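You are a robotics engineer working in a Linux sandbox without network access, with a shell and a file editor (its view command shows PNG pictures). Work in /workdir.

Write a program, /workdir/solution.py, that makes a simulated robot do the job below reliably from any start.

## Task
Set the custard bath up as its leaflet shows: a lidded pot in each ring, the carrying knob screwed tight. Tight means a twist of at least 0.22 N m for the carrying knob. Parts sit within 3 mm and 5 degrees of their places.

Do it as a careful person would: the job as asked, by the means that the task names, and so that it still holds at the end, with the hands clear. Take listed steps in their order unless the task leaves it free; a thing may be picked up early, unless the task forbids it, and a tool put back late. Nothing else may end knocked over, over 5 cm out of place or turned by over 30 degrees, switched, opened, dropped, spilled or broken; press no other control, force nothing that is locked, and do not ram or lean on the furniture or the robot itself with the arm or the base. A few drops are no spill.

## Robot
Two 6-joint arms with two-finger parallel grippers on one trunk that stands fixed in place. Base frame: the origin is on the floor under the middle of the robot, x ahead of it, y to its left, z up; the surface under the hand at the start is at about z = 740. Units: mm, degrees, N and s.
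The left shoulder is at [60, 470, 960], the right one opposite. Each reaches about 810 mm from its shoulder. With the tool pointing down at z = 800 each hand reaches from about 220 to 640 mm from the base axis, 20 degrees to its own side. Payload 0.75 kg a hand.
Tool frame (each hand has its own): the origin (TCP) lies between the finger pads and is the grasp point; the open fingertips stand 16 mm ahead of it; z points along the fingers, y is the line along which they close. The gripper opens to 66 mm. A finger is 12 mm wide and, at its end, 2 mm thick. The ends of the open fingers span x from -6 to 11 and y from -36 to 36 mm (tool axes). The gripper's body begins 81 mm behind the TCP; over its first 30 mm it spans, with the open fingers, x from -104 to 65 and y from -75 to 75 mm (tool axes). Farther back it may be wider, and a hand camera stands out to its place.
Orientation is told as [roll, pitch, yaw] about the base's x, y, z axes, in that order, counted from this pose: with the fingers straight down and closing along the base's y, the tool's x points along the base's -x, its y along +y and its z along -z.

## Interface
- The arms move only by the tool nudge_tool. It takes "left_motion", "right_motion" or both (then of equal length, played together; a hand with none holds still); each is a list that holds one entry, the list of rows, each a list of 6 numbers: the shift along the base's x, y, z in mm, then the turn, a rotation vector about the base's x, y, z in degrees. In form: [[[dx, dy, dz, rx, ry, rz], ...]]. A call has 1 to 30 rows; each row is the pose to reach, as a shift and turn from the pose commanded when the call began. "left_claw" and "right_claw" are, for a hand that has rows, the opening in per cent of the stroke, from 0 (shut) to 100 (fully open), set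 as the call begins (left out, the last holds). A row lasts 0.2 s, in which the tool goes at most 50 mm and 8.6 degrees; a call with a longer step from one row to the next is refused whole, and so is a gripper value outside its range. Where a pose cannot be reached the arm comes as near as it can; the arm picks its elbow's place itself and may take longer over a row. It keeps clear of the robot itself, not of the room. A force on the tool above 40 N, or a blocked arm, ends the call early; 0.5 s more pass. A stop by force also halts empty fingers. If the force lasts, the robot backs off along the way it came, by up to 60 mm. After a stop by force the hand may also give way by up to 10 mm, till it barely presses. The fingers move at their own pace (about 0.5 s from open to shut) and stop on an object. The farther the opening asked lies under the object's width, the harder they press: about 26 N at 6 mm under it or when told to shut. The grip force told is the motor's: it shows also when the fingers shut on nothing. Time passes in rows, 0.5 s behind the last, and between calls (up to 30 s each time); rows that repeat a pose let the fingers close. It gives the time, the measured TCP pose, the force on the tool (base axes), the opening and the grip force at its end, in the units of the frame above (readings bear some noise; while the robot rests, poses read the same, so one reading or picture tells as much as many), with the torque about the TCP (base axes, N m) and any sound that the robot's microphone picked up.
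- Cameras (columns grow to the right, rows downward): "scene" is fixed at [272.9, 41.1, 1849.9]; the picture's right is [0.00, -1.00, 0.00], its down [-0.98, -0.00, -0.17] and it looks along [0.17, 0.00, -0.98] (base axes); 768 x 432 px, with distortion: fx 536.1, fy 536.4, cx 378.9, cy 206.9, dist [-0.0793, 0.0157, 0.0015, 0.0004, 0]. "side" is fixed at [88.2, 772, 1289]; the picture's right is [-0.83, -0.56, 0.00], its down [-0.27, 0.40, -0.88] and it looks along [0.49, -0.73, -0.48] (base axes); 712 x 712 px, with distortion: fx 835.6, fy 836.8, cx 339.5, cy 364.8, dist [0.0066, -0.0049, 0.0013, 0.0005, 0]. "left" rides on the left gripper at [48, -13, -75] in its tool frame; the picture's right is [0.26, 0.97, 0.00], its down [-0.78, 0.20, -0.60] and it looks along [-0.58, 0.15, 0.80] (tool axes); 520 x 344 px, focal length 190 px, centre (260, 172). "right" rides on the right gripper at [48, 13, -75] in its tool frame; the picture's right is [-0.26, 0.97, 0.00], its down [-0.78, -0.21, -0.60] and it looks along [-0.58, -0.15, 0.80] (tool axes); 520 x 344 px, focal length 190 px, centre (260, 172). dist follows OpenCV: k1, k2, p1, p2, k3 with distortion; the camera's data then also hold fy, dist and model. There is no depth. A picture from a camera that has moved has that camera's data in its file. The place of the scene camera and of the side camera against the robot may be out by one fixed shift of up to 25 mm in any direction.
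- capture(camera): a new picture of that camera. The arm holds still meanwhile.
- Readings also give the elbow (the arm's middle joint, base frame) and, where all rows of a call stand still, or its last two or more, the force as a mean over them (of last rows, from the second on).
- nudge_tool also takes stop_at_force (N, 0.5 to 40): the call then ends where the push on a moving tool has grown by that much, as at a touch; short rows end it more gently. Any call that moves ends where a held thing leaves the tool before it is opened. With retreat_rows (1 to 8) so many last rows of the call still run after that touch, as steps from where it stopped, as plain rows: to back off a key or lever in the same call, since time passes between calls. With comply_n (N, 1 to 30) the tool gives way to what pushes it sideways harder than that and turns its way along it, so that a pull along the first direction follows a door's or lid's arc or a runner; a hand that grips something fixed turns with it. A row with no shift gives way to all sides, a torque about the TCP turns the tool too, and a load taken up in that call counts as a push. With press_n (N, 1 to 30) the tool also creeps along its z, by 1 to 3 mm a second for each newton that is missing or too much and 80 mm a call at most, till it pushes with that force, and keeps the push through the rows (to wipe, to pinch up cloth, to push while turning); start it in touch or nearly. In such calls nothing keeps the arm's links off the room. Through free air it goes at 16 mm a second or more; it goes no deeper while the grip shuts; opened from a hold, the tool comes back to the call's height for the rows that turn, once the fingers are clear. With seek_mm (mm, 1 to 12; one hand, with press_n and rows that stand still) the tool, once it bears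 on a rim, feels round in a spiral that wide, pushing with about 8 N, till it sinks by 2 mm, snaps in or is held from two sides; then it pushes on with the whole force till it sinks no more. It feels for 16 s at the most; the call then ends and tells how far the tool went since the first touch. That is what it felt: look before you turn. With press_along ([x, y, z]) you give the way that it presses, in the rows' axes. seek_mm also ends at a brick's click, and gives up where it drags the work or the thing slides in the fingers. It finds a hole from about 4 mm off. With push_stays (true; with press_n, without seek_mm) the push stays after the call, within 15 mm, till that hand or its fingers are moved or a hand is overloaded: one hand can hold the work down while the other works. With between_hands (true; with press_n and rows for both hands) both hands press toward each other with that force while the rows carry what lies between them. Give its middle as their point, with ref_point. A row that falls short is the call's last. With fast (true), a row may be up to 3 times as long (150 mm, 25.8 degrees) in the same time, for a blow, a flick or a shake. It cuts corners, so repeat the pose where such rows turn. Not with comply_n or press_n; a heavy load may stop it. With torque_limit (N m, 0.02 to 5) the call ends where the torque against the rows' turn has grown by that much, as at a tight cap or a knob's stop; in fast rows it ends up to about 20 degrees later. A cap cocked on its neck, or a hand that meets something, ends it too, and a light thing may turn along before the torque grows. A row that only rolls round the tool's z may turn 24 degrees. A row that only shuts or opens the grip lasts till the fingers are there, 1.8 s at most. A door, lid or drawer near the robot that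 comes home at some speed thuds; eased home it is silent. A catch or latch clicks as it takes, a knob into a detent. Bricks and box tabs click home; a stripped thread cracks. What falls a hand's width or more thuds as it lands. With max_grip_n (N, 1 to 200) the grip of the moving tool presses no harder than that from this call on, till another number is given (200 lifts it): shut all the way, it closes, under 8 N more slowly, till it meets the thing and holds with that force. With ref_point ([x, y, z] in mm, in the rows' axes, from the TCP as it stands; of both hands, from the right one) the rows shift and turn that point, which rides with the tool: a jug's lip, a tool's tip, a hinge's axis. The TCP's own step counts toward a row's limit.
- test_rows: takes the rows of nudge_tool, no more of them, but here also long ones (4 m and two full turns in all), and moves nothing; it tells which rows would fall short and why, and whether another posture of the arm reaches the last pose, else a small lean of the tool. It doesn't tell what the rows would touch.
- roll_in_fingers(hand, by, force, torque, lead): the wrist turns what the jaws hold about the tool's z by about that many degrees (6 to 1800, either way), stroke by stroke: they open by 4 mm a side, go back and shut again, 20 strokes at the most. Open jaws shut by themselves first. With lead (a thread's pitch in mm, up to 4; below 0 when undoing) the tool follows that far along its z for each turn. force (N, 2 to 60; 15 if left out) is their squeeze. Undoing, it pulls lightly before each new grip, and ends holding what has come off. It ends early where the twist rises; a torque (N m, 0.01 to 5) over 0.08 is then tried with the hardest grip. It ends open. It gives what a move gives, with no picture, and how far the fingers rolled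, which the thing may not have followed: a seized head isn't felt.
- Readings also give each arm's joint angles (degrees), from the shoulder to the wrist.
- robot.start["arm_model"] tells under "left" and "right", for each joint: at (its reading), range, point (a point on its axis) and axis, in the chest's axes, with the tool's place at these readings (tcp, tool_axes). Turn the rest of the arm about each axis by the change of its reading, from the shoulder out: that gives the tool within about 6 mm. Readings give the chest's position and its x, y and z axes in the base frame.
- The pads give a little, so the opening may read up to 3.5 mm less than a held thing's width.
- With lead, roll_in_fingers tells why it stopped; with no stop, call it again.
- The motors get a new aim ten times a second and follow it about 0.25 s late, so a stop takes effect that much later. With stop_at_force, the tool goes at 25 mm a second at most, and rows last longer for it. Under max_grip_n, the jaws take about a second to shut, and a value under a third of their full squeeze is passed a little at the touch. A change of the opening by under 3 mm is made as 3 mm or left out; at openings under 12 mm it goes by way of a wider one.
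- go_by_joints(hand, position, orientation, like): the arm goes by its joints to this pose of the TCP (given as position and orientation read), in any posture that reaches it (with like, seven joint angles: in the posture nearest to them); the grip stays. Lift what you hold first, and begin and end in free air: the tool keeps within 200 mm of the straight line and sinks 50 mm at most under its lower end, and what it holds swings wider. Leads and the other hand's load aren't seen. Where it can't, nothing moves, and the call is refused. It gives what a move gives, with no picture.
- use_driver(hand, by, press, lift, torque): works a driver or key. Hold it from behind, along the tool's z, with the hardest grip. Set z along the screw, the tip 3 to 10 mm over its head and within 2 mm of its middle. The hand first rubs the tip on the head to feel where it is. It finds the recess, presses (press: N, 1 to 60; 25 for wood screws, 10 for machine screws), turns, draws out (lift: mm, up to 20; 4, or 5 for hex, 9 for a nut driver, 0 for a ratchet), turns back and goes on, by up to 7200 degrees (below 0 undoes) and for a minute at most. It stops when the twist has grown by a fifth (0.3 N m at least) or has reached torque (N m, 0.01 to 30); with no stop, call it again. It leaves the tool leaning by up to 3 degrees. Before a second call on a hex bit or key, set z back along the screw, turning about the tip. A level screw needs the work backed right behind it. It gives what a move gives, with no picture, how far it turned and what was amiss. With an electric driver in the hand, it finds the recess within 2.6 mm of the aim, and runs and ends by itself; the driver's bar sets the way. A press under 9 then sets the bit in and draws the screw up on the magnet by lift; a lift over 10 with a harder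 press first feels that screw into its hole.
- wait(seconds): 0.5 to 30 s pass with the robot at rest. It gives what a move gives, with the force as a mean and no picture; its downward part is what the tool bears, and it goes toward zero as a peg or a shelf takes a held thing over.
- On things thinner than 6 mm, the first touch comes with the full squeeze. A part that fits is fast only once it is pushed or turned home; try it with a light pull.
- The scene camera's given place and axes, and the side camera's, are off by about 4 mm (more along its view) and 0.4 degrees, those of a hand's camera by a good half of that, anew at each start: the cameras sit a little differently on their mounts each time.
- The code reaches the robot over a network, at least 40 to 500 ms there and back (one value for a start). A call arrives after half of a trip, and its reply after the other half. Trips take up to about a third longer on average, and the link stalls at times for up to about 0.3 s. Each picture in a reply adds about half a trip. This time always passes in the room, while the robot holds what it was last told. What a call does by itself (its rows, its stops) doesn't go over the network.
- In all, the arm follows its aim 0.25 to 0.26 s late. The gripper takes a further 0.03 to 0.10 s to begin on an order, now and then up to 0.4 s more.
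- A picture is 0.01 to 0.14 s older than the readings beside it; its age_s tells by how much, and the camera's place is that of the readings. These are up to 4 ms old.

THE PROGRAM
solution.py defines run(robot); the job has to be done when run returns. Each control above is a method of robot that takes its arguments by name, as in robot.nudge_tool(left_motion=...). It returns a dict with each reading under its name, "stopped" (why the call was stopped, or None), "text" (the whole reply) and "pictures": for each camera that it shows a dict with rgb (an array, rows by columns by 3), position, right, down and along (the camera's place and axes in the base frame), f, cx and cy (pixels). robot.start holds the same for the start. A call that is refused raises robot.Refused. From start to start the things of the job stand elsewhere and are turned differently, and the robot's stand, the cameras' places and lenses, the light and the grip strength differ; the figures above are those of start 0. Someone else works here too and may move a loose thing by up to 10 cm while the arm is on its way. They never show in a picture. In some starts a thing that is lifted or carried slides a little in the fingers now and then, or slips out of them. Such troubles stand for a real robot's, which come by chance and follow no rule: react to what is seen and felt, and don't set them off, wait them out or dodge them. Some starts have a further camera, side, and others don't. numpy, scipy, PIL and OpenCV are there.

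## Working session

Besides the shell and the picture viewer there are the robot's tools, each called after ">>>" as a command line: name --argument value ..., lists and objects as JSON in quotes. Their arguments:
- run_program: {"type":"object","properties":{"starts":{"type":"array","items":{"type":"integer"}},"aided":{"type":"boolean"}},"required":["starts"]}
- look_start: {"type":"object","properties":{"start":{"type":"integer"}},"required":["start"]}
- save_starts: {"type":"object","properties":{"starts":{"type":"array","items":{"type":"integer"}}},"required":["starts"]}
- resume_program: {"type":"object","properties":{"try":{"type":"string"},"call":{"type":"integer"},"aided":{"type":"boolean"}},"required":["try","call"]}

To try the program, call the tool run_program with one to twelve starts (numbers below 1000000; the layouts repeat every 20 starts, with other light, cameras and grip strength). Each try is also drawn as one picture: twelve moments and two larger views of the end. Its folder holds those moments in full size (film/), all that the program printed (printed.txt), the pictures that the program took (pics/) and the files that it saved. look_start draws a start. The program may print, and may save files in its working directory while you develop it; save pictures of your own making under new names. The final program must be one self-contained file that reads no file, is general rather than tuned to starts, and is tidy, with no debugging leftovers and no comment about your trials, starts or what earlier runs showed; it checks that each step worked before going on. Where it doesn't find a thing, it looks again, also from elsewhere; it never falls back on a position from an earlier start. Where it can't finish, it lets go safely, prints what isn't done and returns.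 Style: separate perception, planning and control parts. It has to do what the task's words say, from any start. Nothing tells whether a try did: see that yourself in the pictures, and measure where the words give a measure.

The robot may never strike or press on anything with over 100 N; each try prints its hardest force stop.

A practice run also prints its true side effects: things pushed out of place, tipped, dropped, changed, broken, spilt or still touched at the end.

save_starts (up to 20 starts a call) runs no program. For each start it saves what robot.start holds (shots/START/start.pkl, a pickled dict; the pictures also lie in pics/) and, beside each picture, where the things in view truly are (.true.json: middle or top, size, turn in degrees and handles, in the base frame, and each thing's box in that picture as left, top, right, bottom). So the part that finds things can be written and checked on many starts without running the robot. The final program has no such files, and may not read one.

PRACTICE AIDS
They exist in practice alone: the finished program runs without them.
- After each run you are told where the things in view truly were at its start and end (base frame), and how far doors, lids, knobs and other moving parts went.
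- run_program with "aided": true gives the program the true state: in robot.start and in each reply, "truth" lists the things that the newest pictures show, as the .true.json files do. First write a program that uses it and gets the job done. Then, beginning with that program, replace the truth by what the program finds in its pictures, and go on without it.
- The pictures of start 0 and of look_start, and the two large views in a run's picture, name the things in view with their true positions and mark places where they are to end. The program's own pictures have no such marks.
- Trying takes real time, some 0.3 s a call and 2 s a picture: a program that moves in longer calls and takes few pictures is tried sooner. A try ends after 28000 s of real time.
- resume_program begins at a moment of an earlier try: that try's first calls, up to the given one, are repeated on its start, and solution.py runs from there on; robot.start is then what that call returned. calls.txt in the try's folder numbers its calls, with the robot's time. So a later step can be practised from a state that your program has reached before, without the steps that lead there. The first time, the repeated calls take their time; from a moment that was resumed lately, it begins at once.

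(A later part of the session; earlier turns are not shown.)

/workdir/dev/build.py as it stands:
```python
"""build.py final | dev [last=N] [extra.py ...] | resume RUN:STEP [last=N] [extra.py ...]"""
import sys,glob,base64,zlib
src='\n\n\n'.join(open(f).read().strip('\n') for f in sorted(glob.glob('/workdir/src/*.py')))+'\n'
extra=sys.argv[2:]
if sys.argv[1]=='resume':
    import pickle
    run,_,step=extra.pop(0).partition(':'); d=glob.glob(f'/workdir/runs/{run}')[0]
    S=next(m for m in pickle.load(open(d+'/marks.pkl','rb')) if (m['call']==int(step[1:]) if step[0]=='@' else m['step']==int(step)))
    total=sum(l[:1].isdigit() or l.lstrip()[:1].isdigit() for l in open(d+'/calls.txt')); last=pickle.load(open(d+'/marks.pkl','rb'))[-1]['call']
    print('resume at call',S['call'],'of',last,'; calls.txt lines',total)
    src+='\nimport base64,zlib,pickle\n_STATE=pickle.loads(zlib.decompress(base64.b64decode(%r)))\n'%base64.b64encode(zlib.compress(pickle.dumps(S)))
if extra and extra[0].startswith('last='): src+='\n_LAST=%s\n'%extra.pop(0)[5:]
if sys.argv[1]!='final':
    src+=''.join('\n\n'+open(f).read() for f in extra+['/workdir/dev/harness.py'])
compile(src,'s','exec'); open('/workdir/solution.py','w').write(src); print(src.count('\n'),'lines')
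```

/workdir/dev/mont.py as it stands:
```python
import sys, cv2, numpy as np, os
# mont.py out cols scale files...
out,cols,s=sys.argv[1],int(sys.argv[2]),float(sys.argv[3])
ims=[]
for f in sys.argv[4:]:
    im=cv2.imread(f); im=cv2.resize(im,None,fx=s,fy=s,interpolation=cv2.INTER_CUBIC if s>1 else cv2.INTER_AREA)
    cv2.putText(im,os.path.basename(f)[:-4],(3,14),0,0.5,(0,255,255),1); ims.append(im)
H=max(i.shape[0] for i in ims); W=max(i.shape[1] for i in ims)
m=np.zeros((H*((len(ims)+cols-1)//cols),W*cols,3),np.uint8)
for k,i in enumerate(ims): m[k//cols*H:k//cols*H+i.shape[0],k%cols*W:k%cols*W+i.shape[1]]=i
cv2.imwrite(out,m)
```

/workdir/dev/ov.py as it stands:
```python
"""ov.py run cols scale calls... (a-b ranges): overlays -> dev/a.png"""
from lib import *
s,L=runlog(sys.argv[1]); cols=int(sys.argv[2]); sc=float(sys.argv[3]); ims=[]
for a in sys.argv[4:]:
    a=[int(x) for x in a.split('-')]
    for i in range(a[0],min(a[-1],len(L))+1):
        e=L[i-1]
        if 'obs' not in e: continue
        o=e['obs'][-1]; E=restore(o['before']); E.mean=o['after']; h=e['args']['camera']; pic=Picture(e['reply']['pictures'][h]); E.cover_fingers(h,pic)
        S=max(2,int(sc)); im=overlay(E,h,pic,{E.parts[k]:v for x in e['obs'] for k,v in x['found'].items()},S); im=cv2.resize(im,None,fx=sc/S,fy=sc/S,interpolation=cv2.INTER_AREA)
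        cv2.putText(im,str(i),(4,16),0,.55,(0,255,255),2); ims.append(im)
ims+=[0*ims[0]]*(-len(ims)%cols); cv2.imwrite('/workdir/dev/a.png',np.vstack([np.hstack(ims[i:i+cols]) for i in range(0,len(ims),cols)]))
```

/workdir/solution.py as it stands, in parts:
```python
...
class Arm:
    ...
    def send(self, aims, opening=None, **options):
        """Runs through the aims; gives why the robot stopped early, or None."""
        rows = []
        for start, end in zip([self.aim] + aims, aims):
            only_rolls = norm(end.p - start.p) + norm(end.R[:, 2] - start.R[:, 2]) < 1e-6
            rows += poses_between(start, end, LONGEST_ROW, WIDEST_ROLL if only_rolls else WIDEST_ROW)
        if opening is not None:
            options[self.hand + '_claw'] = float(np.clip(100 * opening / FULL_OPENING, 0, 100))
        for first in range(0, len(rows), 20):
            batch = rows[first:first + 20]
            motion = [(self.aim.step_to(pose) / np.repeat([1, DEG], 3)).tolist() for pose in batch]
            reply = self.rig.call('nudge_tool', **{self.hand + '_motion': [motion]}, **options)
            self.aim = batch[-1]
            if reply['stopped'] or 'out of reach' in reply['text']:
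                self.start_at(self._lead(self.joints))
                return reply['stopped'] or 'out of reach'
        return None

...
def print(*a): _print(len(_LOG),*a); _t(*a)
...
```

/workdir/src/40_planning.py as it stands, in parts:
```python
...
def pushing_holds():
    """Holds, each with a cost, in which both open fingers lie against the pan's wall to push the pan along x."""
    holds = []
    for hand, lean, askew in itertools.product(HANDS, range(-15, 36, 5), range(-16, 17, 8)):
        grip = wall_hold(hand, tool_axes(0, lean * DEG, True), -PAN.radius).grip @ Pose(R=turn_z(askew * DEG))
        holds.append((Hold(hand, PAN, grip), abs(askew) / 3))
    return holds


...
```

View /workdir/dev/a.png

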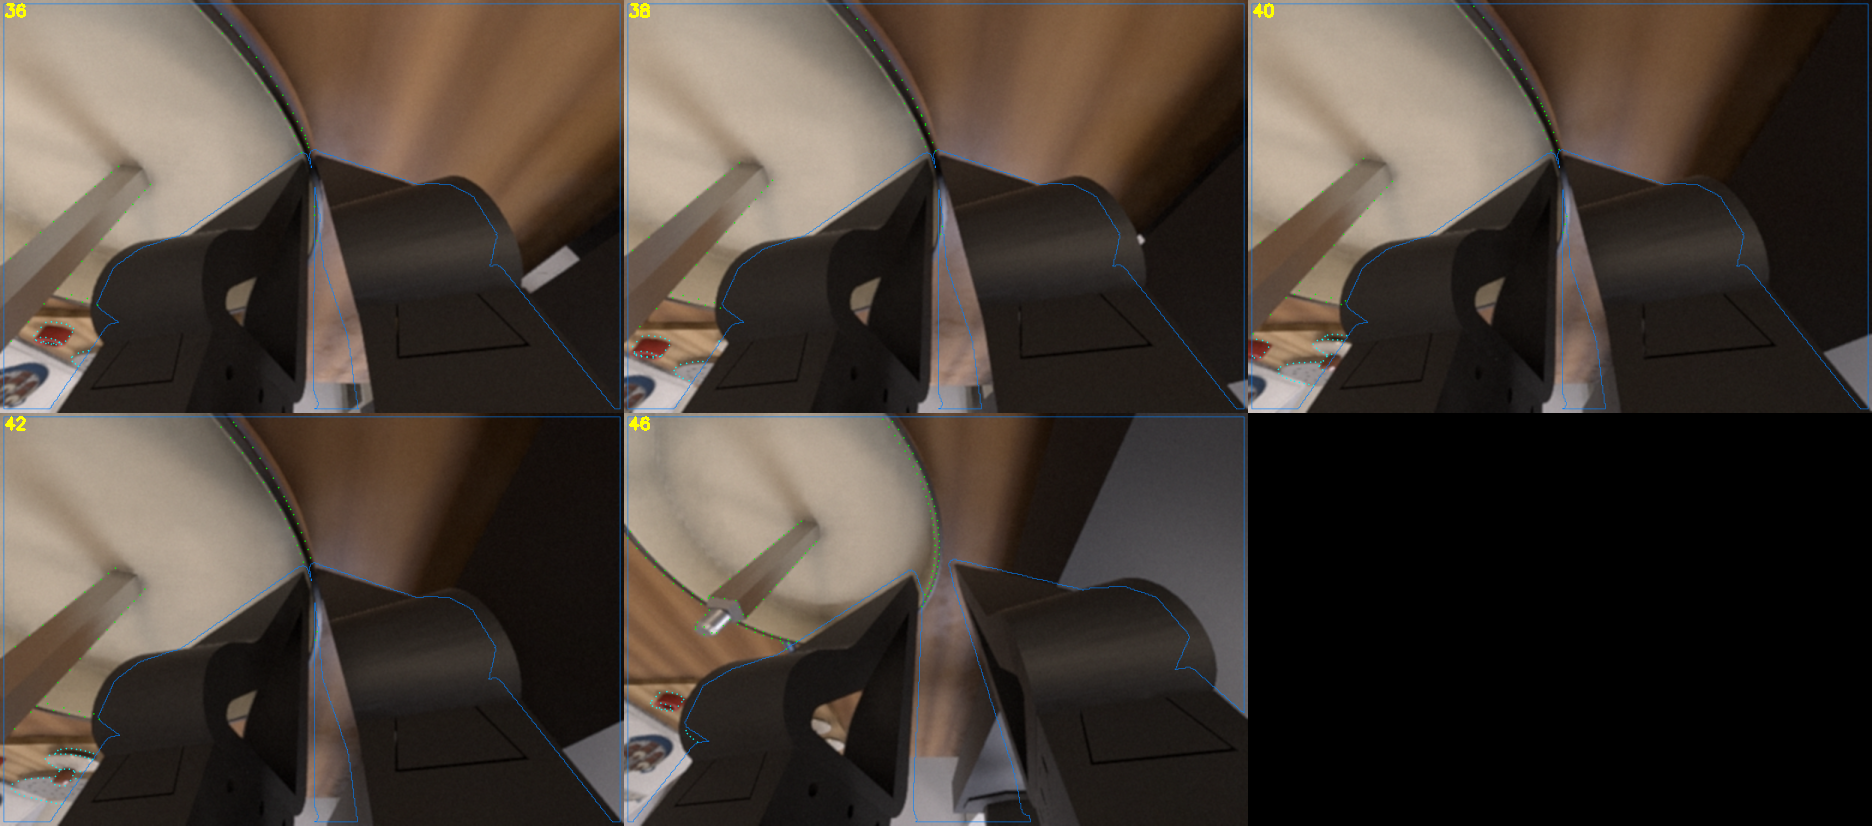

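```bash
cd /workdir/dev && python ov.py 037_start28 2 1.3 10 14 2>&1 | tail -3
```

```text
(no output)
```

View /workdir/dev/a.png

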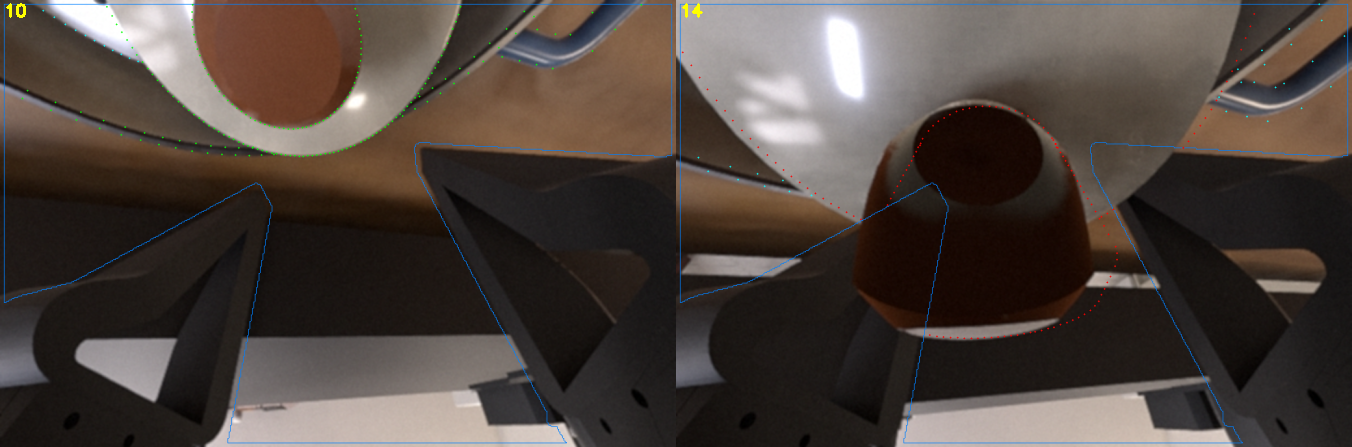

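```bash
cd /workdir && sed -i 's/range(-15, 36, 5), range(-16, 17, 8)/range(-10, 36, 5), range(-16, 17, 8)/' src/40_planning.py && python dev/build.py final && awk 'length>120' src/*.py; python dev/unused.py; rm -rf old/src_v36; cp -r src old/src_v36; cp solution.py old/solution_v36.py
```

```text
2352 lines
unused def run
764 # How far an arm's readings may be from the truth: joint offsets, bending under the arm's weight, the hand's
```

>>> run_program --starts '[74,75,76,77,78,79,80,81,82,83,84,85]'

```text
start 74: the program ran to its end; ended at 1180 s after 597 calls; force stops 0; side effects: none; picture: runs/038_start74/film.png
truly, at the start (base frame, mm): water bath pan middle [557.0, -17.0, 802.0], turned -88.0 degrees; perforated steel trivet middle [601.0, 348.0, 764.0], turned -99.0 degrees; spacer sleeve middle [615.0, 199.0, 757.0], turned -99.0 degrees; four-ring pot holder middle [596.0, -390.0, 783.0], turned -94.0 degrees; custard pot middle [538.0, -230.0, 779.0], turned -94.0 degrees; pot lid middle [508.0, 216.0, 765.0], turned -99.0 degrees; custard pot middle [453.0, -224.0, 779.0], turned -94.0 degrees; pot lid middle [435.0, 233.0, 765.0], turned -99.0 degrees; custard pot middle [447.0, -309.0, 779.0], turned -94.0 degrees; pot lid middle [448.0, 317.0, 765.0], turned -99.0 degrees; custard pot middle [441.0, -393.0, 779.0], turned -94.0 degrees; pot lid middle [461.0, 401.0, 765.0], turned -99.0 degrees; carrying knob middle [638.0, -243.0, 764.0], turned -94.0 degrees; trivet board middle [552.0, 315.0, 745.0], turned -99.0 degrees; pot board middle [546.0, -331.0, 745.0], turned -94.0 degrees
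truly, at the end (base frame, mm): water bath pan middle [544.0, -8.0, 802.0], turned -84.0 degrees; perforated steel trivet middle [543.0, -8.0, 759.0], turned 168.0 degrees; spacer sleeve middle [544.0, -8.0, 780.0], turned -123.0 degrees; four-ring pot holder middle [543.0, -8.0, 820.0], turned 7.0 degrees; custard pot middle [498.0, 29.0, 783.0], turned -148.0 degrees; pot lid middle [499.0, 29.0, 821.0], turned -102.0 degrees; custard pot middle [579.0, 38.0, 783.0], turned 82.0 degrees; pot lid middle [579.0, 37.0, 821.0], turned -123.0 degrees; custard pot middle [589.0, -44.0, 783.0], turned 3.0 degrees; pot lid middle [588.0, -44.0, 821.0], turned -51.0 degrees; custard pot middle [506.0, -55.0, 783.0], turned -47.0 degrees; pot lid middle [505.0, -55.0, 821.0], turned 27.0 degrees; carrying knob middle [544.0, -8.0, 868.0], turned 119.0 degrees; checked napkin middle [475.0, -644.0, 758.0], its own corners [[512.0, -611.0, 741.0], [571.0, -702.0, 741.0], [487.0, -741.0, 741.0], [345.0, -535.0, 741.0]], 28% lying open; pot board middle [546.0, -331.0, 745.0], turned -94.0 degrees; trivet board middle [552.0, 315.0, 745.0], turned -99.0 degrees
the lid slipped out of the fingers; trying again

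start 75: the program ran to its end; ended at 1165 s after 572 calls; force stops 0; side effects: none; picture: runs/038_start75/film.png
truly, at the start (base frame, mm): water bath pan middle [499.0, -16.0, 802.0], turned -84.0 degrees; perforated steel trivet middle [594.0, 342.0, 764.0], turned -95.0 degrees; spacer sleeve middle [617.0, 194.0, 757.0], turned -95.0 degrees; four-ring pot holder middle [617.0, -391.0, 783.0], turned -86.0 degrees; custard pot middle [537.0, -241.0, 779.0], turned -86.0 degrees; pot lid middle [510.0, 204.0, 765.0], turned -95.0 degrees; custard pot middle [452.0, -247.0, 779.0], turned -86.0 degrees; pot lid middle [435.0, 216.0, 765.0], turned -95.0 degrees; custard pot middle [457.0, -332.0, 779.0], turned -86.0 degrees; pot lid middle [443.0, 301.0, 765.0], turned -95.0 degrees; custard pot middle [463.0, -417.0, 779.0], turned -86.0 degrees; pot lid middle [451.0, 386.0, 765.0], turned -95.0 degrees; carrying knob middle [637.0, -240.0, 764.0], turned -86.0 degrees; trivet board middle [547.0, 306.0, 745.0], turned -95.0 degrees; pot board middle [558.0, -340.0, 745.0], turned -86.0 degrees
truly, at the end (base frame, mm): water bath pan middle [496.0, -15.0, 802.0], turned -87.0 degrees; perforated steel trivet middle [496.0, -14.0, 759.0], turned -146.0 degrees; spacer sleeve middle [495.0, -15.0, 780.0], turned 44.0 degrees; four-ring pot holder middle [496.0, -15.0, 820.0], turned 3.0 degrees; custard pot middle [453.0, 22.0, 783.0], turned -155.0 degrees; pot lid middle [453.0, 22.0, 821.0], turned -114.0 degrees; custard pot middle [535.0, 28.0, 783.0], turned -104.0 degrees; pot lid middle [534.0, 29.0, 821.0], turned 165.0 degrees; custard pot middle [539.0, -54.0, 783.0], turned -6.0 degrees; pot lid middle [538.0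, -55.0, 821.0], turned -45.0 degrees; custard pot middle [456.0, -59.0, 783.0], turned -46.0 degrees; pot lid middle [456.0, -60.0, 821.0], turned 75.0 degrees; carrying knob middle [496.0, -15.0, 868.0], turned 62.0 degrees; checked napkin middle [475.0, -644.0, 758.0], its own corners [[512.0, -611.0, 741.0], [571.0, -702.0, 741.0], [487.0, -741.0, 741.0], [345.0, -535.0, 741.0]], 28% lying open; pot board middle [558.0, -340.0, 745.0], turned -86.0 degrees; trivet board middle [547.0, 306.0, 745.0], turned -95.0 degrees
there is no way to carry the sleeve as it is held; trying again

start 76: the program ran to its end; ended at 1032 s after 574 calls; force stops 0; side effects: none; picture: runs/038_start76/film.png
truly, at the start (base frame, mm): water bath pan middle [556.0, -14.0, 802.0], turned -84.0 degrees; perforated steel trivet middle [590.0, 341.0, 764.0], turned -92.0 degrees; spacer sleeve middle [621.0, 195.0, 757.0], turned -92.0 degrees; four-ring pot holder middle [609.0, -395.0, 783.0], turned -95.0 degrees; custard pot middle [554.0, -234.0, 779.0], turned -95.0 degrees; pot lid middle [513.0, 199.0, 765.0], turned -92.0 degrees; custard pot middle [470.0, -226.0, 779.0], turned -95.0 degrees; pot lid middle [439.0, 207.0, 765.0], turned -92.0 degrees; custard pot middle [462.0, -310.0, 779.0], turned -95.0 degrees; pot lid middle [442.0, 292.0, 765.0], turned -92.0 degrees; custard pot middle [454.0, -395.0, 779.0], turned -95.0 degrees; pot lid middle [446.0, 377.0, 765.0], turned -92.0 degrees; carrying knob middle [653.0, -248.0, 764.0], turned -95.0 degrees; pot board middle [560.0, -335.0, 745.0], turned -95.0 degrees; checked napkin middle [475.0, -644.0, 758.0], its own corners [[512.0, -611.0, 741.0], [571.0, -702.0, 741.0], [487.0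, -741.0, 741.0], [345.0, -535.0, 741.0]], 28% lying open
truly, at the end (base frame, mm): water bath pan middle [550.0, -6.0, 802.0], turned -83.0 degrees; perforated steel trivet middle [550.0, -6.0, 759.0], turned 174.0 degrees; spacer sleeve middle [550.0, -6.0, 780.0], turned -115.0 degrees; four-ring pot holder middle [550.0, -6.0, 820.0], turned 7.0 degrees; custard pot middle [596.0, -42.0, 783.0], turned 15.0 degrees; pot lid middle [502.0, 29.0, 821.0], turned -115.0 degrees; custard pot middle [586.0, 40.0, 783.0], turned 92.0 degrees; pot lid middle [587.0, 39.0, 821.0], turned -125.0 degrees; custard pot middle [503.0, 30.0, 783.0], turned -157.0 degrees; pot lid middle [595.0, -43.0, 821.0], turned -46.0 degrees; custard pot middle [513.0, -53.0, 783.0], turned -49.0 degrees; pot lid middle [513.0, -53.0, 821.0], turned 135.0 degrees; carrying knob middle [550.0, -6.0, 868.0], turned 130.0 degrees; checked napkin middle [475.0, -644.0, 758.0], its own corners [[512.0, -611.0, 741.0], [571.0, -702.0, 741.0], [487.0, -741.0, 741.0], [345.0, -535.0, 741.0]], 28% lying open; pot board middle [560.0, -335.0, 745.0], turned -95.0 degrees; trivet board middle [546.0, 303.0, 745.0], turned -92.0 degrees
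the pot is not where it should be; trying again

start 77: the program ran to its end; ended at 1022 s after 554 calls; force stops 0; side effects: none; picture: runs/038_start77/film.png
truly, at the start (base frame, mm): water bath pan middle [524.0, -18.0, 802.0], turned -84.0 degrees; perforated steel trivet middle [572.0, 352.0, 764.0], turned -86.0 degrees; spacer sleeve middle [618.0, 209.0, 757.0], turned -86.0 degrees; four-ring pot holder middle [602.0, -382.0, 783.0], turned -92.0 degrees; custard pot middle [539.0, -225.0, 779.0], turned -92.0 degrees; pot lid middle [510.0, 203.0, 765.0], turned -86.0 degrees; custard pot middle [454.0, -221.0, 779.0], turned -92.0 degrees; pot lid middle [435.0, 203.0, 765.0], turned -86.0 degrees; custard pot middle [450.0, -306.0, 779.0], turned -92.0 degrees; pot lid middle [429.0, 288.0, 765.0], turned -86.0 degrees; custard pot middle [447.0, -391.0, 779.0], turned -92.0 degrees; pot lid middle [424.0, 373.0, 765.0], turned -86.0 degrees; carrying knob middle [638.0, -234.0, 764.0], turned -92.0 degrees; pot board middle [550.0, -325.0, 745.0], turned -92.0 degrees; checked napkin middle [475.0, -644.0, 758.0], its own corners [[512.0, -611.0, 741.0], [571.0, -702.0, 741.0], [487.0, -741.0, 741.0], [345.0, -535.0, 741.0]], 28% lying open; trivet board middle [531.0, 309.0, 745.0], turned -86.0 degrees
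truly, at the end (base frame, mm): water bath pan middle [514.0, -18.0, 802.0], turned -91.0 degrees; perforated steel trivet middle [514.0, -17.0, 759.0], turned -38.0 degrees; spacer sleeve middle [514.0, -18.0, 780.0], turned -78.0 degrees; four-ring pot holder middle [514.0, -18.0, 820.0], turned -91.0 degrees; custard pot middle [472.0, 23.0, 783.0], turned -149.0 degrees; pot lid middle [472.0, 22.0, 821.0], turned -114.0 degrees; custard pot middle [555.0, 22.0, 783.0], turned 70.0 degrees; pot lid middle [555.0, 22.0, 821.0], turned -14.0 degrees; custard pot middle [553.0, -61.0, 783.0], turned 0.0 degrees; pot lid middle [552.0, -61.0, 821.0], turned -105.0 degrees; custard pot middle [472.0, -58.0, 783.0], turned -51.0 degrees; pot lid middle [471.0, -58.0, 821.0], turned 96.0 degrees; carrying knob middle [514.0, -18.0, 868.0], turned 113.0 degrees; checked napkin middle [475.0, -644.0, 758.0], its own corners [[512.0, -611.0, 741.0], [571.0, -702.0, 741.0], [487.0, -741.0, 741.0], [345.0, -535.0, 741.0]], 28% lying open; trivet board middle [531.0, 309.0, 745.0], turned -86.0 degrees; pot board middle [550.0, -325.0, 745.0], turned -92.0 degrees

start 78: the program ran to its end; ended at 988 s after 560 calls; force stops 0; side effects: none; picture: runs/038_start78/film.png
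truly, at the start (base frame, mm): water bath pan middle [507.0, -14.0, 802.0], turned -86.0 degrees; perforated steel trivet middle [602.0, 354.0, 764.0], turned -98.0 degrees; spacer sleeve middle [619.0, 205.0, 757.0], turned -98.0 degrees; four-ring pot holder middle [612.0, -376.0, 783.0], turned -88.0 degrees; custard pot middle [536.0, -224.0, 779.0], turned -88.0 degrees; pot lid middle [512.0, 220.0, 765.0], turned -98.0 degrees; custard pot middle [451.0, -228.0, 779.0], turned -88.0 degrees; pot lid middle [438.0, 235.0, 765.0], turned -98.0 degrees; custard pot middle [454.0, -313.0, 779.0], turned -88.0 degrees; pot lid middle [450.0, 319.0, 765.0], turned -98.0 degrees; custard pot middle [458.0, -398.0, 779.0], turned -88.0 degrees; pot lid middle [462.0, 403.0, 765.0], turned -98.0 degrees; carrying knob middle [636.0, -225.0, 764.0], turned -88.0 degrees; pot board middle [555.0, -323.0, 745.0], turned -88.0 degrees; trivet board middle [554.0, 320.0, 745.0], turned -98.0 degrees
truly, at the end (base frame, mm): water bath pan middle [503.0, -12.0, 802.0], turned -87.0 degrees; perforated steel trivet middle [504.0, -13.0, 759.0], turned -146.0 degrees; spacer sleeve middle [503.0, -12.0, 780.0], turned -87.0 degrees; four-ring pot holder middle [503.0, -12.0, 820.0], turned 3.0 degrees; custard pot middle [459.0, 25.0, 783.0], turned -146.0 degrees; pot lid middle [460.0, 26.0, 821.0], turned -107.0 degrees; custard pot middle [543.0, 31.0, 783.0], turned -106.0 degrees; pot lid middle [542.0, 31.0, 821.0], turned -118.0 degrees; custard pot middle [548.0, -51.0, 783.0], turned 3.0 degrees; pot lid middle [547.0, -52.0, 821.0], turned -57.0 degrees; custard pot middle [464.0, -55.0, 783.0], turned -47.0 degrees; pot lid middle [463.0, -56.0, 821.0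], turned 73.0 degrees; carrying knob middle [503.0, -12.0, 868.0], turned -1.0 degrees; checked napkin middle [475.0, -644.0, 758.0], its own corners [[512.0, -611.0, 741.0], [571.0, -702.0, 741.0], [487.0, -741.0, 741.0], [345.0, -535.0, 741.0]], 28% lying open; pot board middle [555.0, -323.0, 745.0], turned -88.0 degrees; trivet board middle [554.0, 320.0, 745.0], turned -98.0 degrees

start 79: the program ran to its end; ended at 1183 s after 614 calls; force stops 1, the hardest at 40 N; side effects: none; picture: runs/038_start79/film.png
truly, at the start (base frame, mm): water bath pan middle [526.0, -21.0, 802.0], turned -87.0 degrees; perforated steel trivet middle [574.0, 347.0, 764.0], turned -89.0 degrees; spacer sleeve middle [614.0, 203.0, 757.0], turned -89.0 degrees; four-ring pot holder middle [596.0, -379.0, 783.0], turned -88.0 degrees; custard pot middle [519.0, -227.0, 779.0], turned -88.0 degrees; pot lid middle [506.0, 200.0, 765.0], turned -89.0 degrees; custard pot middle [434.0, -231.0, 779.0], turned -88.0 degrees; pot lid middle [431.0, 204.0, 765.0], turned -89.0 degrees; custard pot middle [438.0, -315.0, 779.0], turned -88.0 degrees; pot lid middle [430.0, 289.0, 765.0], turned -89.0 degrees; custard pot middle [441.0, -400.0, 779.0], turned -88.0 degrees; pot lid middle [428.0, 374.0, 765.0], turned -89.0 degrees; carrying knob middle [619.0, -228.0, 764.0], turned -88.0 degrees; pot board middle [538.0, -326.0, 745.0], turned -88.0 degrees
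truly, at the end (base frame, mm): water bath pan middle [511.0, -26.0, 802.0], turned -96.0 degrees; perforated steel trivet middle [510.0, -26.0, 759.0], turned 165.0 degrees; spacer sleeve middle [510.0, -26.0, 780.0], turned -86.0 degrees; four-ring pot holder middle [510.0, -26.0, 820.0], turned -7.0 degrees; custard pot middle [473.0, 18.0, 783.0], turned -165.0 degrees; pot lid middle [473.0, 18.0, 821.0], turned -117.0 degrees; custard pot middle [555.0, 10.0, 783.0], turned 65.0 degrees; pot lid middle [554.0, 9.0, 821.0], turned 73.0 degrees; custard pot middle [546.0, -72.0, 783.0], turned -7.0 degrees; pot lid middle [545.0, -73.0, 821.0], turned -17.0 degrees; custard pot middle [465.0, -62.0, 783.0], turned -57.0 degrees; pot lid middle [464.0, -63.0, 821.0], turned 73.0 degrees; carrying knob middle [511.0, -26.0, 868.0], turned 45.0 degrees; checked napkin middle [475.0, -644.0, 758.0], its own corners [[512.0, -611.0, 741.0], [571.0, -702.0, 741.0], [487.0, -741.0, 741.0], [345.0, -535.0, 741.0]], 28% lying open; pot board middle [538.0, -326.0, 745.0], turned -88.0 degrees; trivet board middle [532.0, 306.0, 745.0], turned -89.0 degrees
the knob binds on its first turn; trying again

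start 80: the program ran to its end; ended at 1221 s after 564 calls; force stops 0; side effects: none; picture: runs/038_start80/film.png
truly, at the start (base frame, mm): water bath pan middle [546.0, -28.0, 802.0], turned -86.0 degrees; perforated steel trivet middle [584.0, 329.0, 764.0], turned -98.0 degrees; spacer sleeve middle [601.0, 181.0, 757.0], turned -98.0 degrees; four-ring pot holder middle [610.0, -385.0, 783.0], turned -90.0 degrees; custard pot middle [540.0, -230.0, 779.0], turned -90.0 degrees; pot lid middle [494.0, 195.0, 765.0], turned -98.0 degrees; custard pot middle [455.0, -230.0, 779.0], turned -90.0 degrees; pot lid middle [420.0, 210.0, 765.0], turned -98.0 degrees; custard pot middle [455.0, -315.0, 779.0], turned -90.0 degrees; pot lid middle [431.0, 294.0, 765.0], turned -98.0 degrees; custard pot middle [455.0, -400.0, 779.0], turned -90.0 degrees; pot lid middle [443.0, 378.0, 765.0], turned -98.0 degrees; carrying knob middle [640.0, -235.0, 764.0], turned -90.0 degrees; pot board middle [555.0, -330.0, 745.0], turned -90.0 degrees; checked napkin middle [475.0, -644.0, 758.0], its own corners [[512.0, -611.0, 741.0], [571.0, -702.0, 741.0], [487.0, -741.0, 741.0], [345.0, -535.0, 741.0]], 28% lying open
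truly, at the end (base frame, mm): water bath pan middle [548.0, -29.0, 802.0], turned -91.0 degrees; perforated steel trivet middle [548.0, -29.0, 759.0], turned 173.0 degrees; spacer sleeve middle [548.0, -29.0, 780.0], turned -127.0 degrees; four-ring pot holder middle [548.0, -29.0, 820.0], turned -1.0 degrees; custard pot middle [508.0, 15.0, 783.0], turned -150.0 degrees; pot lid middle [509.0, 14.0, 821.0], turned -107.0 degrees; custard pot middle [590.0, 12.0, 783.0], turned 80.0 degrees; pot lid middle [590.0, 11.0, 821.0], turned 162.0 degrees; custard pot middle [589.0, -71.0, 783.0], turned -10.0 degrees; pot lid middle [590.0, -70.0, 821.0], turned -49.0 degrees; custard pot middle [506.0, -69.0, 783.0], turned -49.0 degrees; pot lid middle [505.0, -68.0, 821.0], turned 71.0 degrees; carrying knob middle [548.0, -29.0, 868.0], turned 58.0 degrees; checked napkin middle [475.0, -644.0, 758.0], its own corners [[512.0, -611.0, 741.0], [571.0, -702.0, 741.0], [487.0, -741.0, 741.0], [345.0, -535.0, 741.0]], 28% lying open; pot board middle [555.0, -330.0, 745.0], turned -90.0 degrees; trivet board middle [536.0, 295.0, 745.0], turned -98.0 degrees

start 81: the program ran to its end; ended at 989 s after 552 calls; force stops 0; side effects: none; picture: runs/038_start81/film.png
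truly, at the start (base frame, mm): water bath pan middle [479.0, -31.0, 802.0], turned -91.0 degrees; perforated steel trivet middle [588.0, 340.0, 764.0], turned -95.0 degrees; spacer sleeve middle [613.0, 192.0, 757.0], turned -95.0 degrees; four-ring pot holder middle [616.0, -392.0, 783.0], turned -89.0 degrees; custard pot middle [544.0, -238.0, 779.0], turned -89.0 degrees; pot lid middle [506.0, 201.0, 765.0], turned -95.0 degrees; custard pot middle [459.0, -239.0, 779.0], turned -89.0 degrees; pot lid middle [431.0, 212.0, 765.0], turned -95.0 degrees; custard pot middle [460.0, -324.0, 779.0], turned -89.0 degrees; pot lid middle [438.0, 297.0, 765.0], turned -95.0 degrees; custard pot middle [461.0, -409.0, 779.0], turned -89.0 degrees; pot lid middle [445.0, 381.0, 765.0], turned -95.0 degrees; carrying knob middle [644.0, -241.0, 764.0], turned -89.0 degrees; pot board middle [561.0, -337.0, 745.0], turned -89.0 degrees
truly, at the end (base frame, mm): water bath pan middle [469.0, -28.0, 802.0], turned -91.0 degrees; perforated steel trivet middle [468.0, -27.0, 759.0], turned -143.0 degrees; spacer sleeve middle [469.0, -27.0, 780.0], turned -121.0 degrees; four-ring pot holder middle [468.0, -28.0, 820.0], turned -91.0 degrees; custard pot middle [427.0, 13.0, 783.0], turned -159.0 degrees; pot lid middle [427.0, 13.0, 821.0], turned -124.0 degrees; custard pot middle [509.0, 12.0, 783.0], turned 82.0 degrees; pot lid middle [509.0, 13.0, 821.0], turned -21.0 degrees; custard pot middle [509.0, -70.0, 783.0], turned -9.0 degrees; pot lid middle [509.0, -70.0, 821.0], turned -123.0 degrees; custard pot middle [426.0, -68.0, 783.0], turned -49.0 degrees; pot lid middle [425.0, -67.0, 821.0], turned 127.0 degrees; carrying knob middle [469.0, -28.0, 868.0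], turned 136.0 degrees; checked napkin middle [475.0, -644.0, 758.0], its own corners [[512.0, -611.0, 741.0], [571.0, -702.0, 741.0], [487.0, -741.0, 741.0], [345.0, -535.0, 741.0]], 28% lying open; trivet board middle [542.0, 303.0, 745.0], turned -95.0 degrees; pot board middle [561.0, -337.0, 745.0], turned -89.0 degrees

start 82: the program ran to its end; ended at 1083 s after 569 calls; force stops 0; side effects: none; picture: runs/038_start82/film.png
truly, at the start (base frame, mm): water bath pan middle [542.0, -20.0, 802.0], turned -81.0 degrees; perforated steel trivet middle [588.0, 345.0, 764.0], turned -97.0 degrees; spacer sleeve middle [608.0, 197.0, 757.0], turned -97.0 degrees; four-ring pot holder middle [606.0, -387.0, 783.0], turned -88.0 degrees; custard pot middle [530.0, -235.0, 779.0], turned -88.0 degrees; pot lid middle [500.0, 209.0, 765.0], turned -97.0 degrees; custard pot middle [445.0, -238.0, 779.0], turned -88.0 degrees; pot lid middle [427.0, 223.0, 765.0], turned -97.0 degrees; custard pot middle [449.0, -323.0, 779.0], turned -88.0 degrees; pot lid middle [436.0, 307.0, 765.0], turned -97.0 degrees; custard pot middle [452.0, -408.0, 779.0], turned -88.0 degrees; pot lid middle [446.0, 392.0, 765.0], turned -97.0 degrees; carrying knob middle [630.0, -236.0, 764.0], turned -88.0 degrees; pot board middle [549.0, -334.0, 745.0], turned -88.0 degrees; checked napkin middle [475.0, -644.0, 758.0], its own corners [[512.0, -611.0, 741.0], [571.0, -702.0, 741.0], [487.0, -741.0, 741.0], [345.0, -535.0, 741.0]], 28% lying open
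truly, at the end (base frame, mm): water bath pan middle [521.0, -24.0, 802.0], turned -84.0 degrees; perforated steel trivet middle [520.0, -24.0, 759.0], turned -52.0 degrees; spacer sleeve middle [521.0, -23.0, 780.0], turned -122.0 degrees; four-ring pot holder middle [520.0, -23.0, 820.0], turned -84.0 degrees; custard pot middle [475.0, 13.0, 783.0], turned -145.0 degrees; pot lid middle [474.0, 12.0, 821.0], turned -103.0 degrees; custard pot middle [557.0, 22.0, 783.0], turned -105.0 degrees; pot lid middle [558.0, 22.0, 821.0], turned -163.0 degrees; custard pot middle [565.0, -61.0, 783.0], turned 6.0 degrees; pot lid middle [565.0, -61.0, 821.0], turned -54.0 degrees; custard pot middle [483.0, -69.0, 783.0], turned -35.0 degrees; pot lid middle [482.0, -70.0, 821.0], turned 77.0 degrees; carrying knob middle [521.0, -24.0, 868.0], turned 62.0 degrees; checked napkin middle [475.0, -644.0, 758.0], its own corners [[512.0, -611.0, 741.0], [571.0, -702.0, 741.0], [487.0, -741.0, 741.0], [345.0, -535.0, 741.0]], 28% lying open; pot board middle [549.0, -334.0, 745.0], turned -88.0 degrees; trivet board middle [541.0, 310.0, 745.0], turned -97.0 degrees
the holder is not where it should be; trying again

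start 83: the program ran to its end; ended at 1048 s after 583 calls; force stops 0; side effects: none; picture: runs/038_start83/film.png
truly, at the start (base frame, mm): water bath pan middle [533.0, -22.0, 802.0], turned -86.0 degrees; perforated steel trivet middle [595.0, 330.0, 764.0], turned -99.0 degrees; spacer sleeve middle [608.0, 181.0, 757.0], turned -99.0 degrees; four-ring pot holder middle [613.0, -384.0, 783.0], turned -87.0 degrees; custard pot middle [534.0, -233.0, 779.0], turned -87.0 degrees; pot lid middle [501.0, 199.0, 765.0], turned -99.0 degrees; custard pot middle [449.0, -238.0, 779.0], turned -87.0 degrees; pot lid middle [428.0, 216.0, 765.0], turned -99.0 degrees; custard pot middle [454.0, -323.0, 779.0], turned -87.0 degrees; pot lid middle [442.0, 300.0, 765.0], turned -99.0 degrees; custard pot middle [459.0, -407.0, 779.0], turned -87.0 degrees; pot lid middle [456.0, 384.0, 765.0], turned -99.0 degrees; carrying knob middle [634.0, -232.0, 764.0], turned -87.0 degrees; pot board middle [554.0, -332.0, 745.0], turned -87.0 degrees; checked napkin middle [475.0, -644.0, 758.0], its own corners [[512.0, -611.0, 741.0], [571.0, -702.0, 741.0], [487.0, -741.0, 741.0], [345.0, -535.0, 741.0]], 28% lying open; trivet board middle [546.0, 298.0, 745.0], turned -99.0 degrees
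truly, at the end (base frame, mm): water bath pan middle [524.0, -22.0, 802.0], turned -90.0 degrees; perforated steel trivet middle [525.0, -22.0, 759.0], turned 164.0 degrees; spacer sleeve middle [524.0, -22.0, 780.0], turned -130.0 degrees; four-ring pot holder middle [524.0, -22.0, 820.0], turned 0.0 degrees; custard pot middle [484.0, 20.0, 783.0], turned -155.0 degrees; pot lid middle [484.0, 20.0, 821.0], turned -123.0 degrees; custard pot middle [564.0, 19.0, 783.0], turned 84.0 degrees; pot lid middle [563.0, 19.0, 821.0], turned 166.0 degrees; custard pot middle [565.0, -64.0, 783.0], turned -17.0 degrees; pot lid middle [566.0, -64.0, 821.0], turned -59.0 degrees; custard pot middle [482.0, -64.0, 783.0], turned -47.0 degrees; pot lid middle [482.0, -64.0, 821.0], turned 125.0 degrees; carrying knob middle [524.0, -22.0, 868.0], turned 57.0 degrees; checked napkin middle [475.0, -644.0, 758.0], its own corners [[512.0, -611.0, 741.0], [571.0, -702.0, 741.0], [487.0, -741.0, 741.0], [345.0, -535.0, 741.0]], 28% lying open; pot board middle [554.0, -332.0, 745.0], turned -87.0 degrees; trivet board middle [546.0, 298.0, 745.0], turned -99.0 degrees
the lid slipped out of the fingers; trying again

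start 84: the program ran to its end; ended at 971 s after 546 calls; force stops 0; side effects: none; picture: runs/038_start84/film.png
truly, at the start (base frame, mm): water bath pan middle [479.0, -23.0, 802.0], turned -82.0 degrees; perforated steel trivet middle [579.0, 346.0, 764.0], turned -92.0 degrees; spacer sleeve middle [613.0, 200.0, 757.0], turned -92.0 degrees; four-ring pot holder middle [600.0, -389.0, 783.0], turned -89.0 degrees; custard pot middle [527.0, -235.0, 779.0], turned -89.0 degrees; pot lid middle [505.0, 203.0, 765.0], turned -92.0 degrees; custard pot middle [442.0, -237.0, 779.0], turned -89.0 degrees; pot lid middle [430.0, 210.0, 765.0], turned -92.0 degrees; custard pot middle [444.0, -322.0, 779.0], turned -89.0 degrees; pot lid middle [432.0, 295.0, 765.0], turned -92.0 degrees; custard pot middle [446.0, -407.0, 779.0], turned -89.0 degrees; pot lid middle [434.0, 380.0, 765.0], turned -92.0 degrees; carrying knob middle [627.0, -238.0, 764.0], turned -89.0 degrees; pot board middle [544.0, -335.0, 745.0], turned -89.0 degrees
truly, at the end (base frame, mm): water bath pan middle [475.0, -22.0, 802.0], turned -83.0 degrees; perforated steel trivet middle [475.0, -21.0, 759.0], turned -38.0 degrees; spacer sleeve middle [476.0, -22.0, 780.0], turned -118.0 degrees; four-ring pot holder middle [475.0, -22.0, 820.0], turned -83.0 degrees; custard pot middle [429.0, 13.0, 783.0], turned -146.0 degrees; pot lid middle [430.0, 12.0, 821.0], turned -108.0 degrees; custard pot middle [510.0, 23.0, 783.0], turned 85.0 degrees; pot lid middle [509.0, 23.0, 821.0], turned -179.0 degrees; custard pot middle [521.0, -59.0, 783.0], turned 5.0 degrees; pot lid middle [522.0, -58.0, 821.0], turned -38.0 degrees; custard pot middle [440.0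, -68.0, 783.0], turned -45.0 degrees; pot lid middle [439.0, -67.0, 821.0], turned 82.0 degrees; carrying knob middle [475.0, -22.0, 868.0], turned 52.0 degrees; checked napkin middle [475.0, -644.0, 758.0], its own corners [[512.0, -611.0, 741.0], [571.0, -702.0, 741.0], [487.0, -741.0, 741.0], [345.0, -535.0, 741.0]], 28% lying open; pot board middle [544.0, -335.0, 745.0], turned -89.0 degrees; trivet board middle [535.0, 307.0, 745.0], turned -92.0 degrees

start 85: the program ran to its end; ended at 1042 s after 576 calls; force stops 0; side effects: none; picture: runs/038_start85/film.png
truly, at the start (base frame, mm): water bath pan middle [493.0, -20.0, 802.0], turned -79.0 degrees; perforated steel trivet middle [592.0, 340.0, 764.0], turned -96.0 degrees; spacer sleeve middle [613.0, 192.0, 757.0], turned -96.0 degrees; four-ring pot holder middle [622.0, -392.0, 783.0], turned -89.0 degrees; custard pot middle [549.0, -238.0, 779.0], turned -89.0 degrees; pot lid middle [506.0, 204.0, 765.0], turned -96.0 degrees; custard pot middle [464.0, -239.0, 779.0], turned -89.0 degrees; pot lid middle [432.0, 217.0, 765.0], turned -96.0 degrees; custard pot middle [466.0, -324.0, 779.0], turned -89.0 degrees; pot lid middle [441.0, 301.0, 765.0], turned -96.0 degrees; custard pot middle [467.0, -409.0, 779.0], turned -89.0 degrees; pot lid middle [450.0, 386.0, 765.0], turned -96.0 degrees; carrying knob middle [649.0, -241.0, 764.0], turned -89.0 degrees; pot board middle [566.0, -337.0, 745.0], turned -89.0 degrees; trivet board middle [545.0, 305.0, 745.0], turned -96.0 degrees; checked napkin middle [475.0, -644.0, 758.0], its own corners [[512.0, -611.0, 741.0], [571.0, -702.0, 741.0], [487.0, -741.0, 741.0], [345.0, -535.0, 741.0]], 28% lying open
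truly, at the end (base frame, mm): water bath pan middle [473.0, -21.0, 802.0], turned -83.0 degrees; perforated steel trivet middle [473.0, -20.0, 759.0], turned 115.0 degrees; spacer sleeve middle [472.0, -21.0, 780.0], turned -124.0 degrees; four-ring pot holder middle [473.0, -21.0, 820.0], turned 7.0 degrees; custard pot middle [428.0, 16.0, 783.0], turned -147.0 degrees; pot lid middle [429.0, 15.0, 821.0], turned -104.0 degrees; custard pot middle [508.0, 24.0, 783.0], turned 84.0 degrees; pot lid middle [509.0, 23.0, 821.0], turned -124.0 degrees; custard pot middle [518.0, -59.0, 783.0], turned 2.0 degrees; pot lid middle [518.0, -59.0, 821.0], turned -56.0 degrees; custard pot middle [436.0, -68.0, 783.0], turned -37.0 degrees; pot lid middle [436.0, -68.0, 821.0], turned 77.0 degrees; carrying knob middle [473.0, -21.0, 868.0], turned -22.0 degrees; checked napkin middle [475.0, -644.0, 758.0], its own corners [[512.0, -611.0, 741.0], [571.0, -702.0, 741.0], [487.0, -741.0, 741.0], [345.0, -535.0, 741.0]], 28% lying open; trivet board middle [545.0, 305.0, 745.0], turned -96.0 degrees; pot board middle [566.0, -337.0, 745.0], turned -89.0 degrees
the trivet is not where it should be; trying again
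```

```bash
cd /workdir && cmp solution.py old/solution_v36.py; python - <<'E'
import numpy as np
D={74:((544,-8,-84),(543,-8,7),[(498,29),(579,38),(589,-44),(506,-55)],[(499,29),(579,37),(588,-44),(505,-55)]),
75:((496,-15,-87),(496,-15,3),[(453,22),(535,28),(539,-54),(456,-59)],[(453,22),(534,29),(538,-55),(456,-60)]),
76:((550,-6,-83),(550,-6,7),[(596,-42),(586,40),(503,30),(513,-53)],[(502,29),(587,39),(595,-43),(513,-53)]),
77:((514,-18,-91),(514,-18,-91),[(472,23),(555,22),(553,-61),(472,-58)],[(472,22),(555,22),(552,-61),(471,-58)]),
78:((503,-12,-87),(503,-12,3),[(459,25),(543,31),(548,-51),(464,-55)],[(460,26),(542,31),(547,-52),(463,-56)]),
79:((511,-26,-96),(510,-26,-7),[(473,18),(555,10),(546,-72),(465,-62)],[(473,18),(554,9),(545,-73),(464,-63)]),
80:((548,-29,-91),(548,-29,-1),[(508,15),(590,12),(589,-71),(506,-69)],[(509,14),(590,11),(590,-70),(505,-68)]),
81:((469,-28,-91),(468,-28,-91),[(427,13),(509,12),(509,-70),(426,-68)],[(427,13),(509,13),(509,-70),(425,-67)]),
82:((521,-24,-84),(520,-23,-84),[(475,13),(557,22),(565,-61),(483,-69)],[(474,12),(558,22),(565,-61),(482,-70)]),
83:((524,-22,-90),(524,-22,0),[(484,20),(564,19),(565,-64),(482,-64)],[(484,20),(563,19),(566,-64),(482,-64)]),
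84:((475,-22,-83),(475,-22,-83),[(429,13),(510,23),(521,-59),(440,-68)],[(430,12),(509,23),(522,-58),(439,-67)]),
85:((473,-21,-83),(473,-21,7),[(428,16),(508,24),(518,-59),(436,-68)],[(429,15),(509,23),(518,-59),(436,-68)])}
def rings(x,y,a): return [complex(x,y)+complex(41*i,41*j)*np.exp(1j*np.radians(a)) for i in (1,-1) for j in (1,-1)]
def worst(A,B): return max(min(abs(complex(*a)-b) for b in B) for a in A)
for s,(pan,h,P,L) in D.items(): print(s,'pot-ring %.1f'%worst(P,rings(*h)),'pot-pan pattern %.1f'%worst(P,rings(*pan)),'lid-pot %.1f'%worst(L,[complex(*p) for p in P]))
E
grep -n go_by runs/038_start79/calls.txt; sed -n 196,250p runs/038_start79/calls.txt | sed 's/ s / /;s/nudge_tool/n/;s/capture/CAP/' | tr '\n' ';'; echo; paste <(grep capture runs/038_start79/calls.txt | cut -d' ' -f1) <(ls runs/038_start79/pics/*.png | xargs -n1 basename | grep -v ^000) | sed -n 64,92p | tr '\t\n' '= '
```

```text
74 pot-ring 1.8 pot-pan pattern 2.5 lid-pot 1.0
75 pot-ring 1.8 pot-pan pattern 1.8 lid-pot 1.4
76 pot-ring 1.8 pot-pan pattern 1.8 lid-pot 1.4
77 pot-ring 1.9 pot-pan pattern 1.9 lid-pot 1.0
78 pot-ring 2.0 pot-pan pattern 2.0 lid-pot 1.4
79 pot-ring 2.1 pot-pan pattern 1.8 lid-pot 1.4
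80 pot-ring 2.3 pot-pan pattern 2.3 lid-pot 1.4
81 pot-ring 1.0 pot-pan pattern 1.9 lid-pot 1.4
82 pot-ring 1.5 pot-pan pattern 1.5 lid-pot 1.4
83 pot-ring 1.4 pot-pan pattern 1.4 lid-pot 1.0
84 pot-ring 1.3 pot-pan pattern 1.3 lid-pot 1.4
85 pot-ring 2.4 pot-pan pattern 2.4 lid-pot 1.4
1:1 2.3 s go_by_joints
3:3 4.9 s go_by_joints
208:208 406.8 s go_by_joints
214:214 416.3 s go_by_joints
317:317 640.0 s go_by_joints
196 392.3 CAP;197 394.4 n;198 394.6 CAP;199 396.7 n;200 396.9 CAP;201 398.9 n;202 399.1 CAP;203 401.0 n;204 401.3 CAP;205 403.3 n;206 403.5 CAP;207 405.8 n;208 406.8 go_by_joints;209 408.1 n;210 409.5 n;211 411.2 n;212 413.0 n;213 415.3 n;214 416.3 go_by_joints;215 421.5 n;216 423.5 n;217 425.4 n;218 427.0 n;219 428.2 n;220 429.9 n;221 431.9 n;222 432.1 CAP;223 435.4 n;224 440.2 n;225 441.6 n;226 441.8 CAP;227 447.2 n;228 449.0 n;229 449.2 CAP;230 451.3 n;231 454.7 n;232 456.4 n;233 456.7 CAP;234 461.0 n;235 464.4 n;236 466.0 n;237 466.2 CAP;238 468.3 n;239 468.5 CAP;240 470.6 n;241 470.8 CAP;242 471.3 CAP;243 473.4 n;244 475.2 n;245 477.0 n;246 477.2 CAP;247 482.7 n;248 484.4 n;249 487.3 n;250 487.5 CAP;
206=239_right.png 222=257_right.png 226=261_scene.png 229=264_right.png 233=268_right.png 237=273_right.png 239=275_right.png 241=277_right.png 242=278_right.png 246=282_right.png 250=286_right.png 252=288_right.png 254=291_right.png 262=299_right.png 270=308_right.png 279=317_right.png 287=326_right.png 295=335_right.png 304=344_right.png 313=354_right.png 325=367_right.png 330=372_scene.png 332=374_right.png 334=376_right.png 336=378_right.png 341=383_right.png 344=386_right.png 346=388_right.png 348=390_right.png 
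```

```bash
cd /workdir && sed -n 176,196p runs/038_start79/calls.txt | sed 's/ s / /;s/nudge_tool/n/;s/capture/CAP/' | tr '\n' ';'; echo; F=$(ls runs/038_start79/pics/*.png | grep -v /000 | sed -n 57,65p); echo $F | xargs -n1 basename | tr '\n' ' '; python dev/mont.py /tmp/m.png 3 1.15 $F
```

```text
176 356.7 n;177 361.5 n;178 362.4 n;179 362.7 CAP;180 367.3 n;181 368.9 n;182 369.1 CAP;183 371.1 n;184 371.4 CAP;185 373.4 n;186 373.6 CAP;187 374.1 CAP;188 376.2 n;189 377.6 n;190 379.4 n;191 381.3 n;192 381.5 CAP;193 387.0 n;194 389.3 n;195 392.1 n;196 392.3 CAP;
219_right.png 224_right.png 229_right.png 231_right.png 233_right.png 235_right.png 237_right.png 239_right.png 257_right.png 
```

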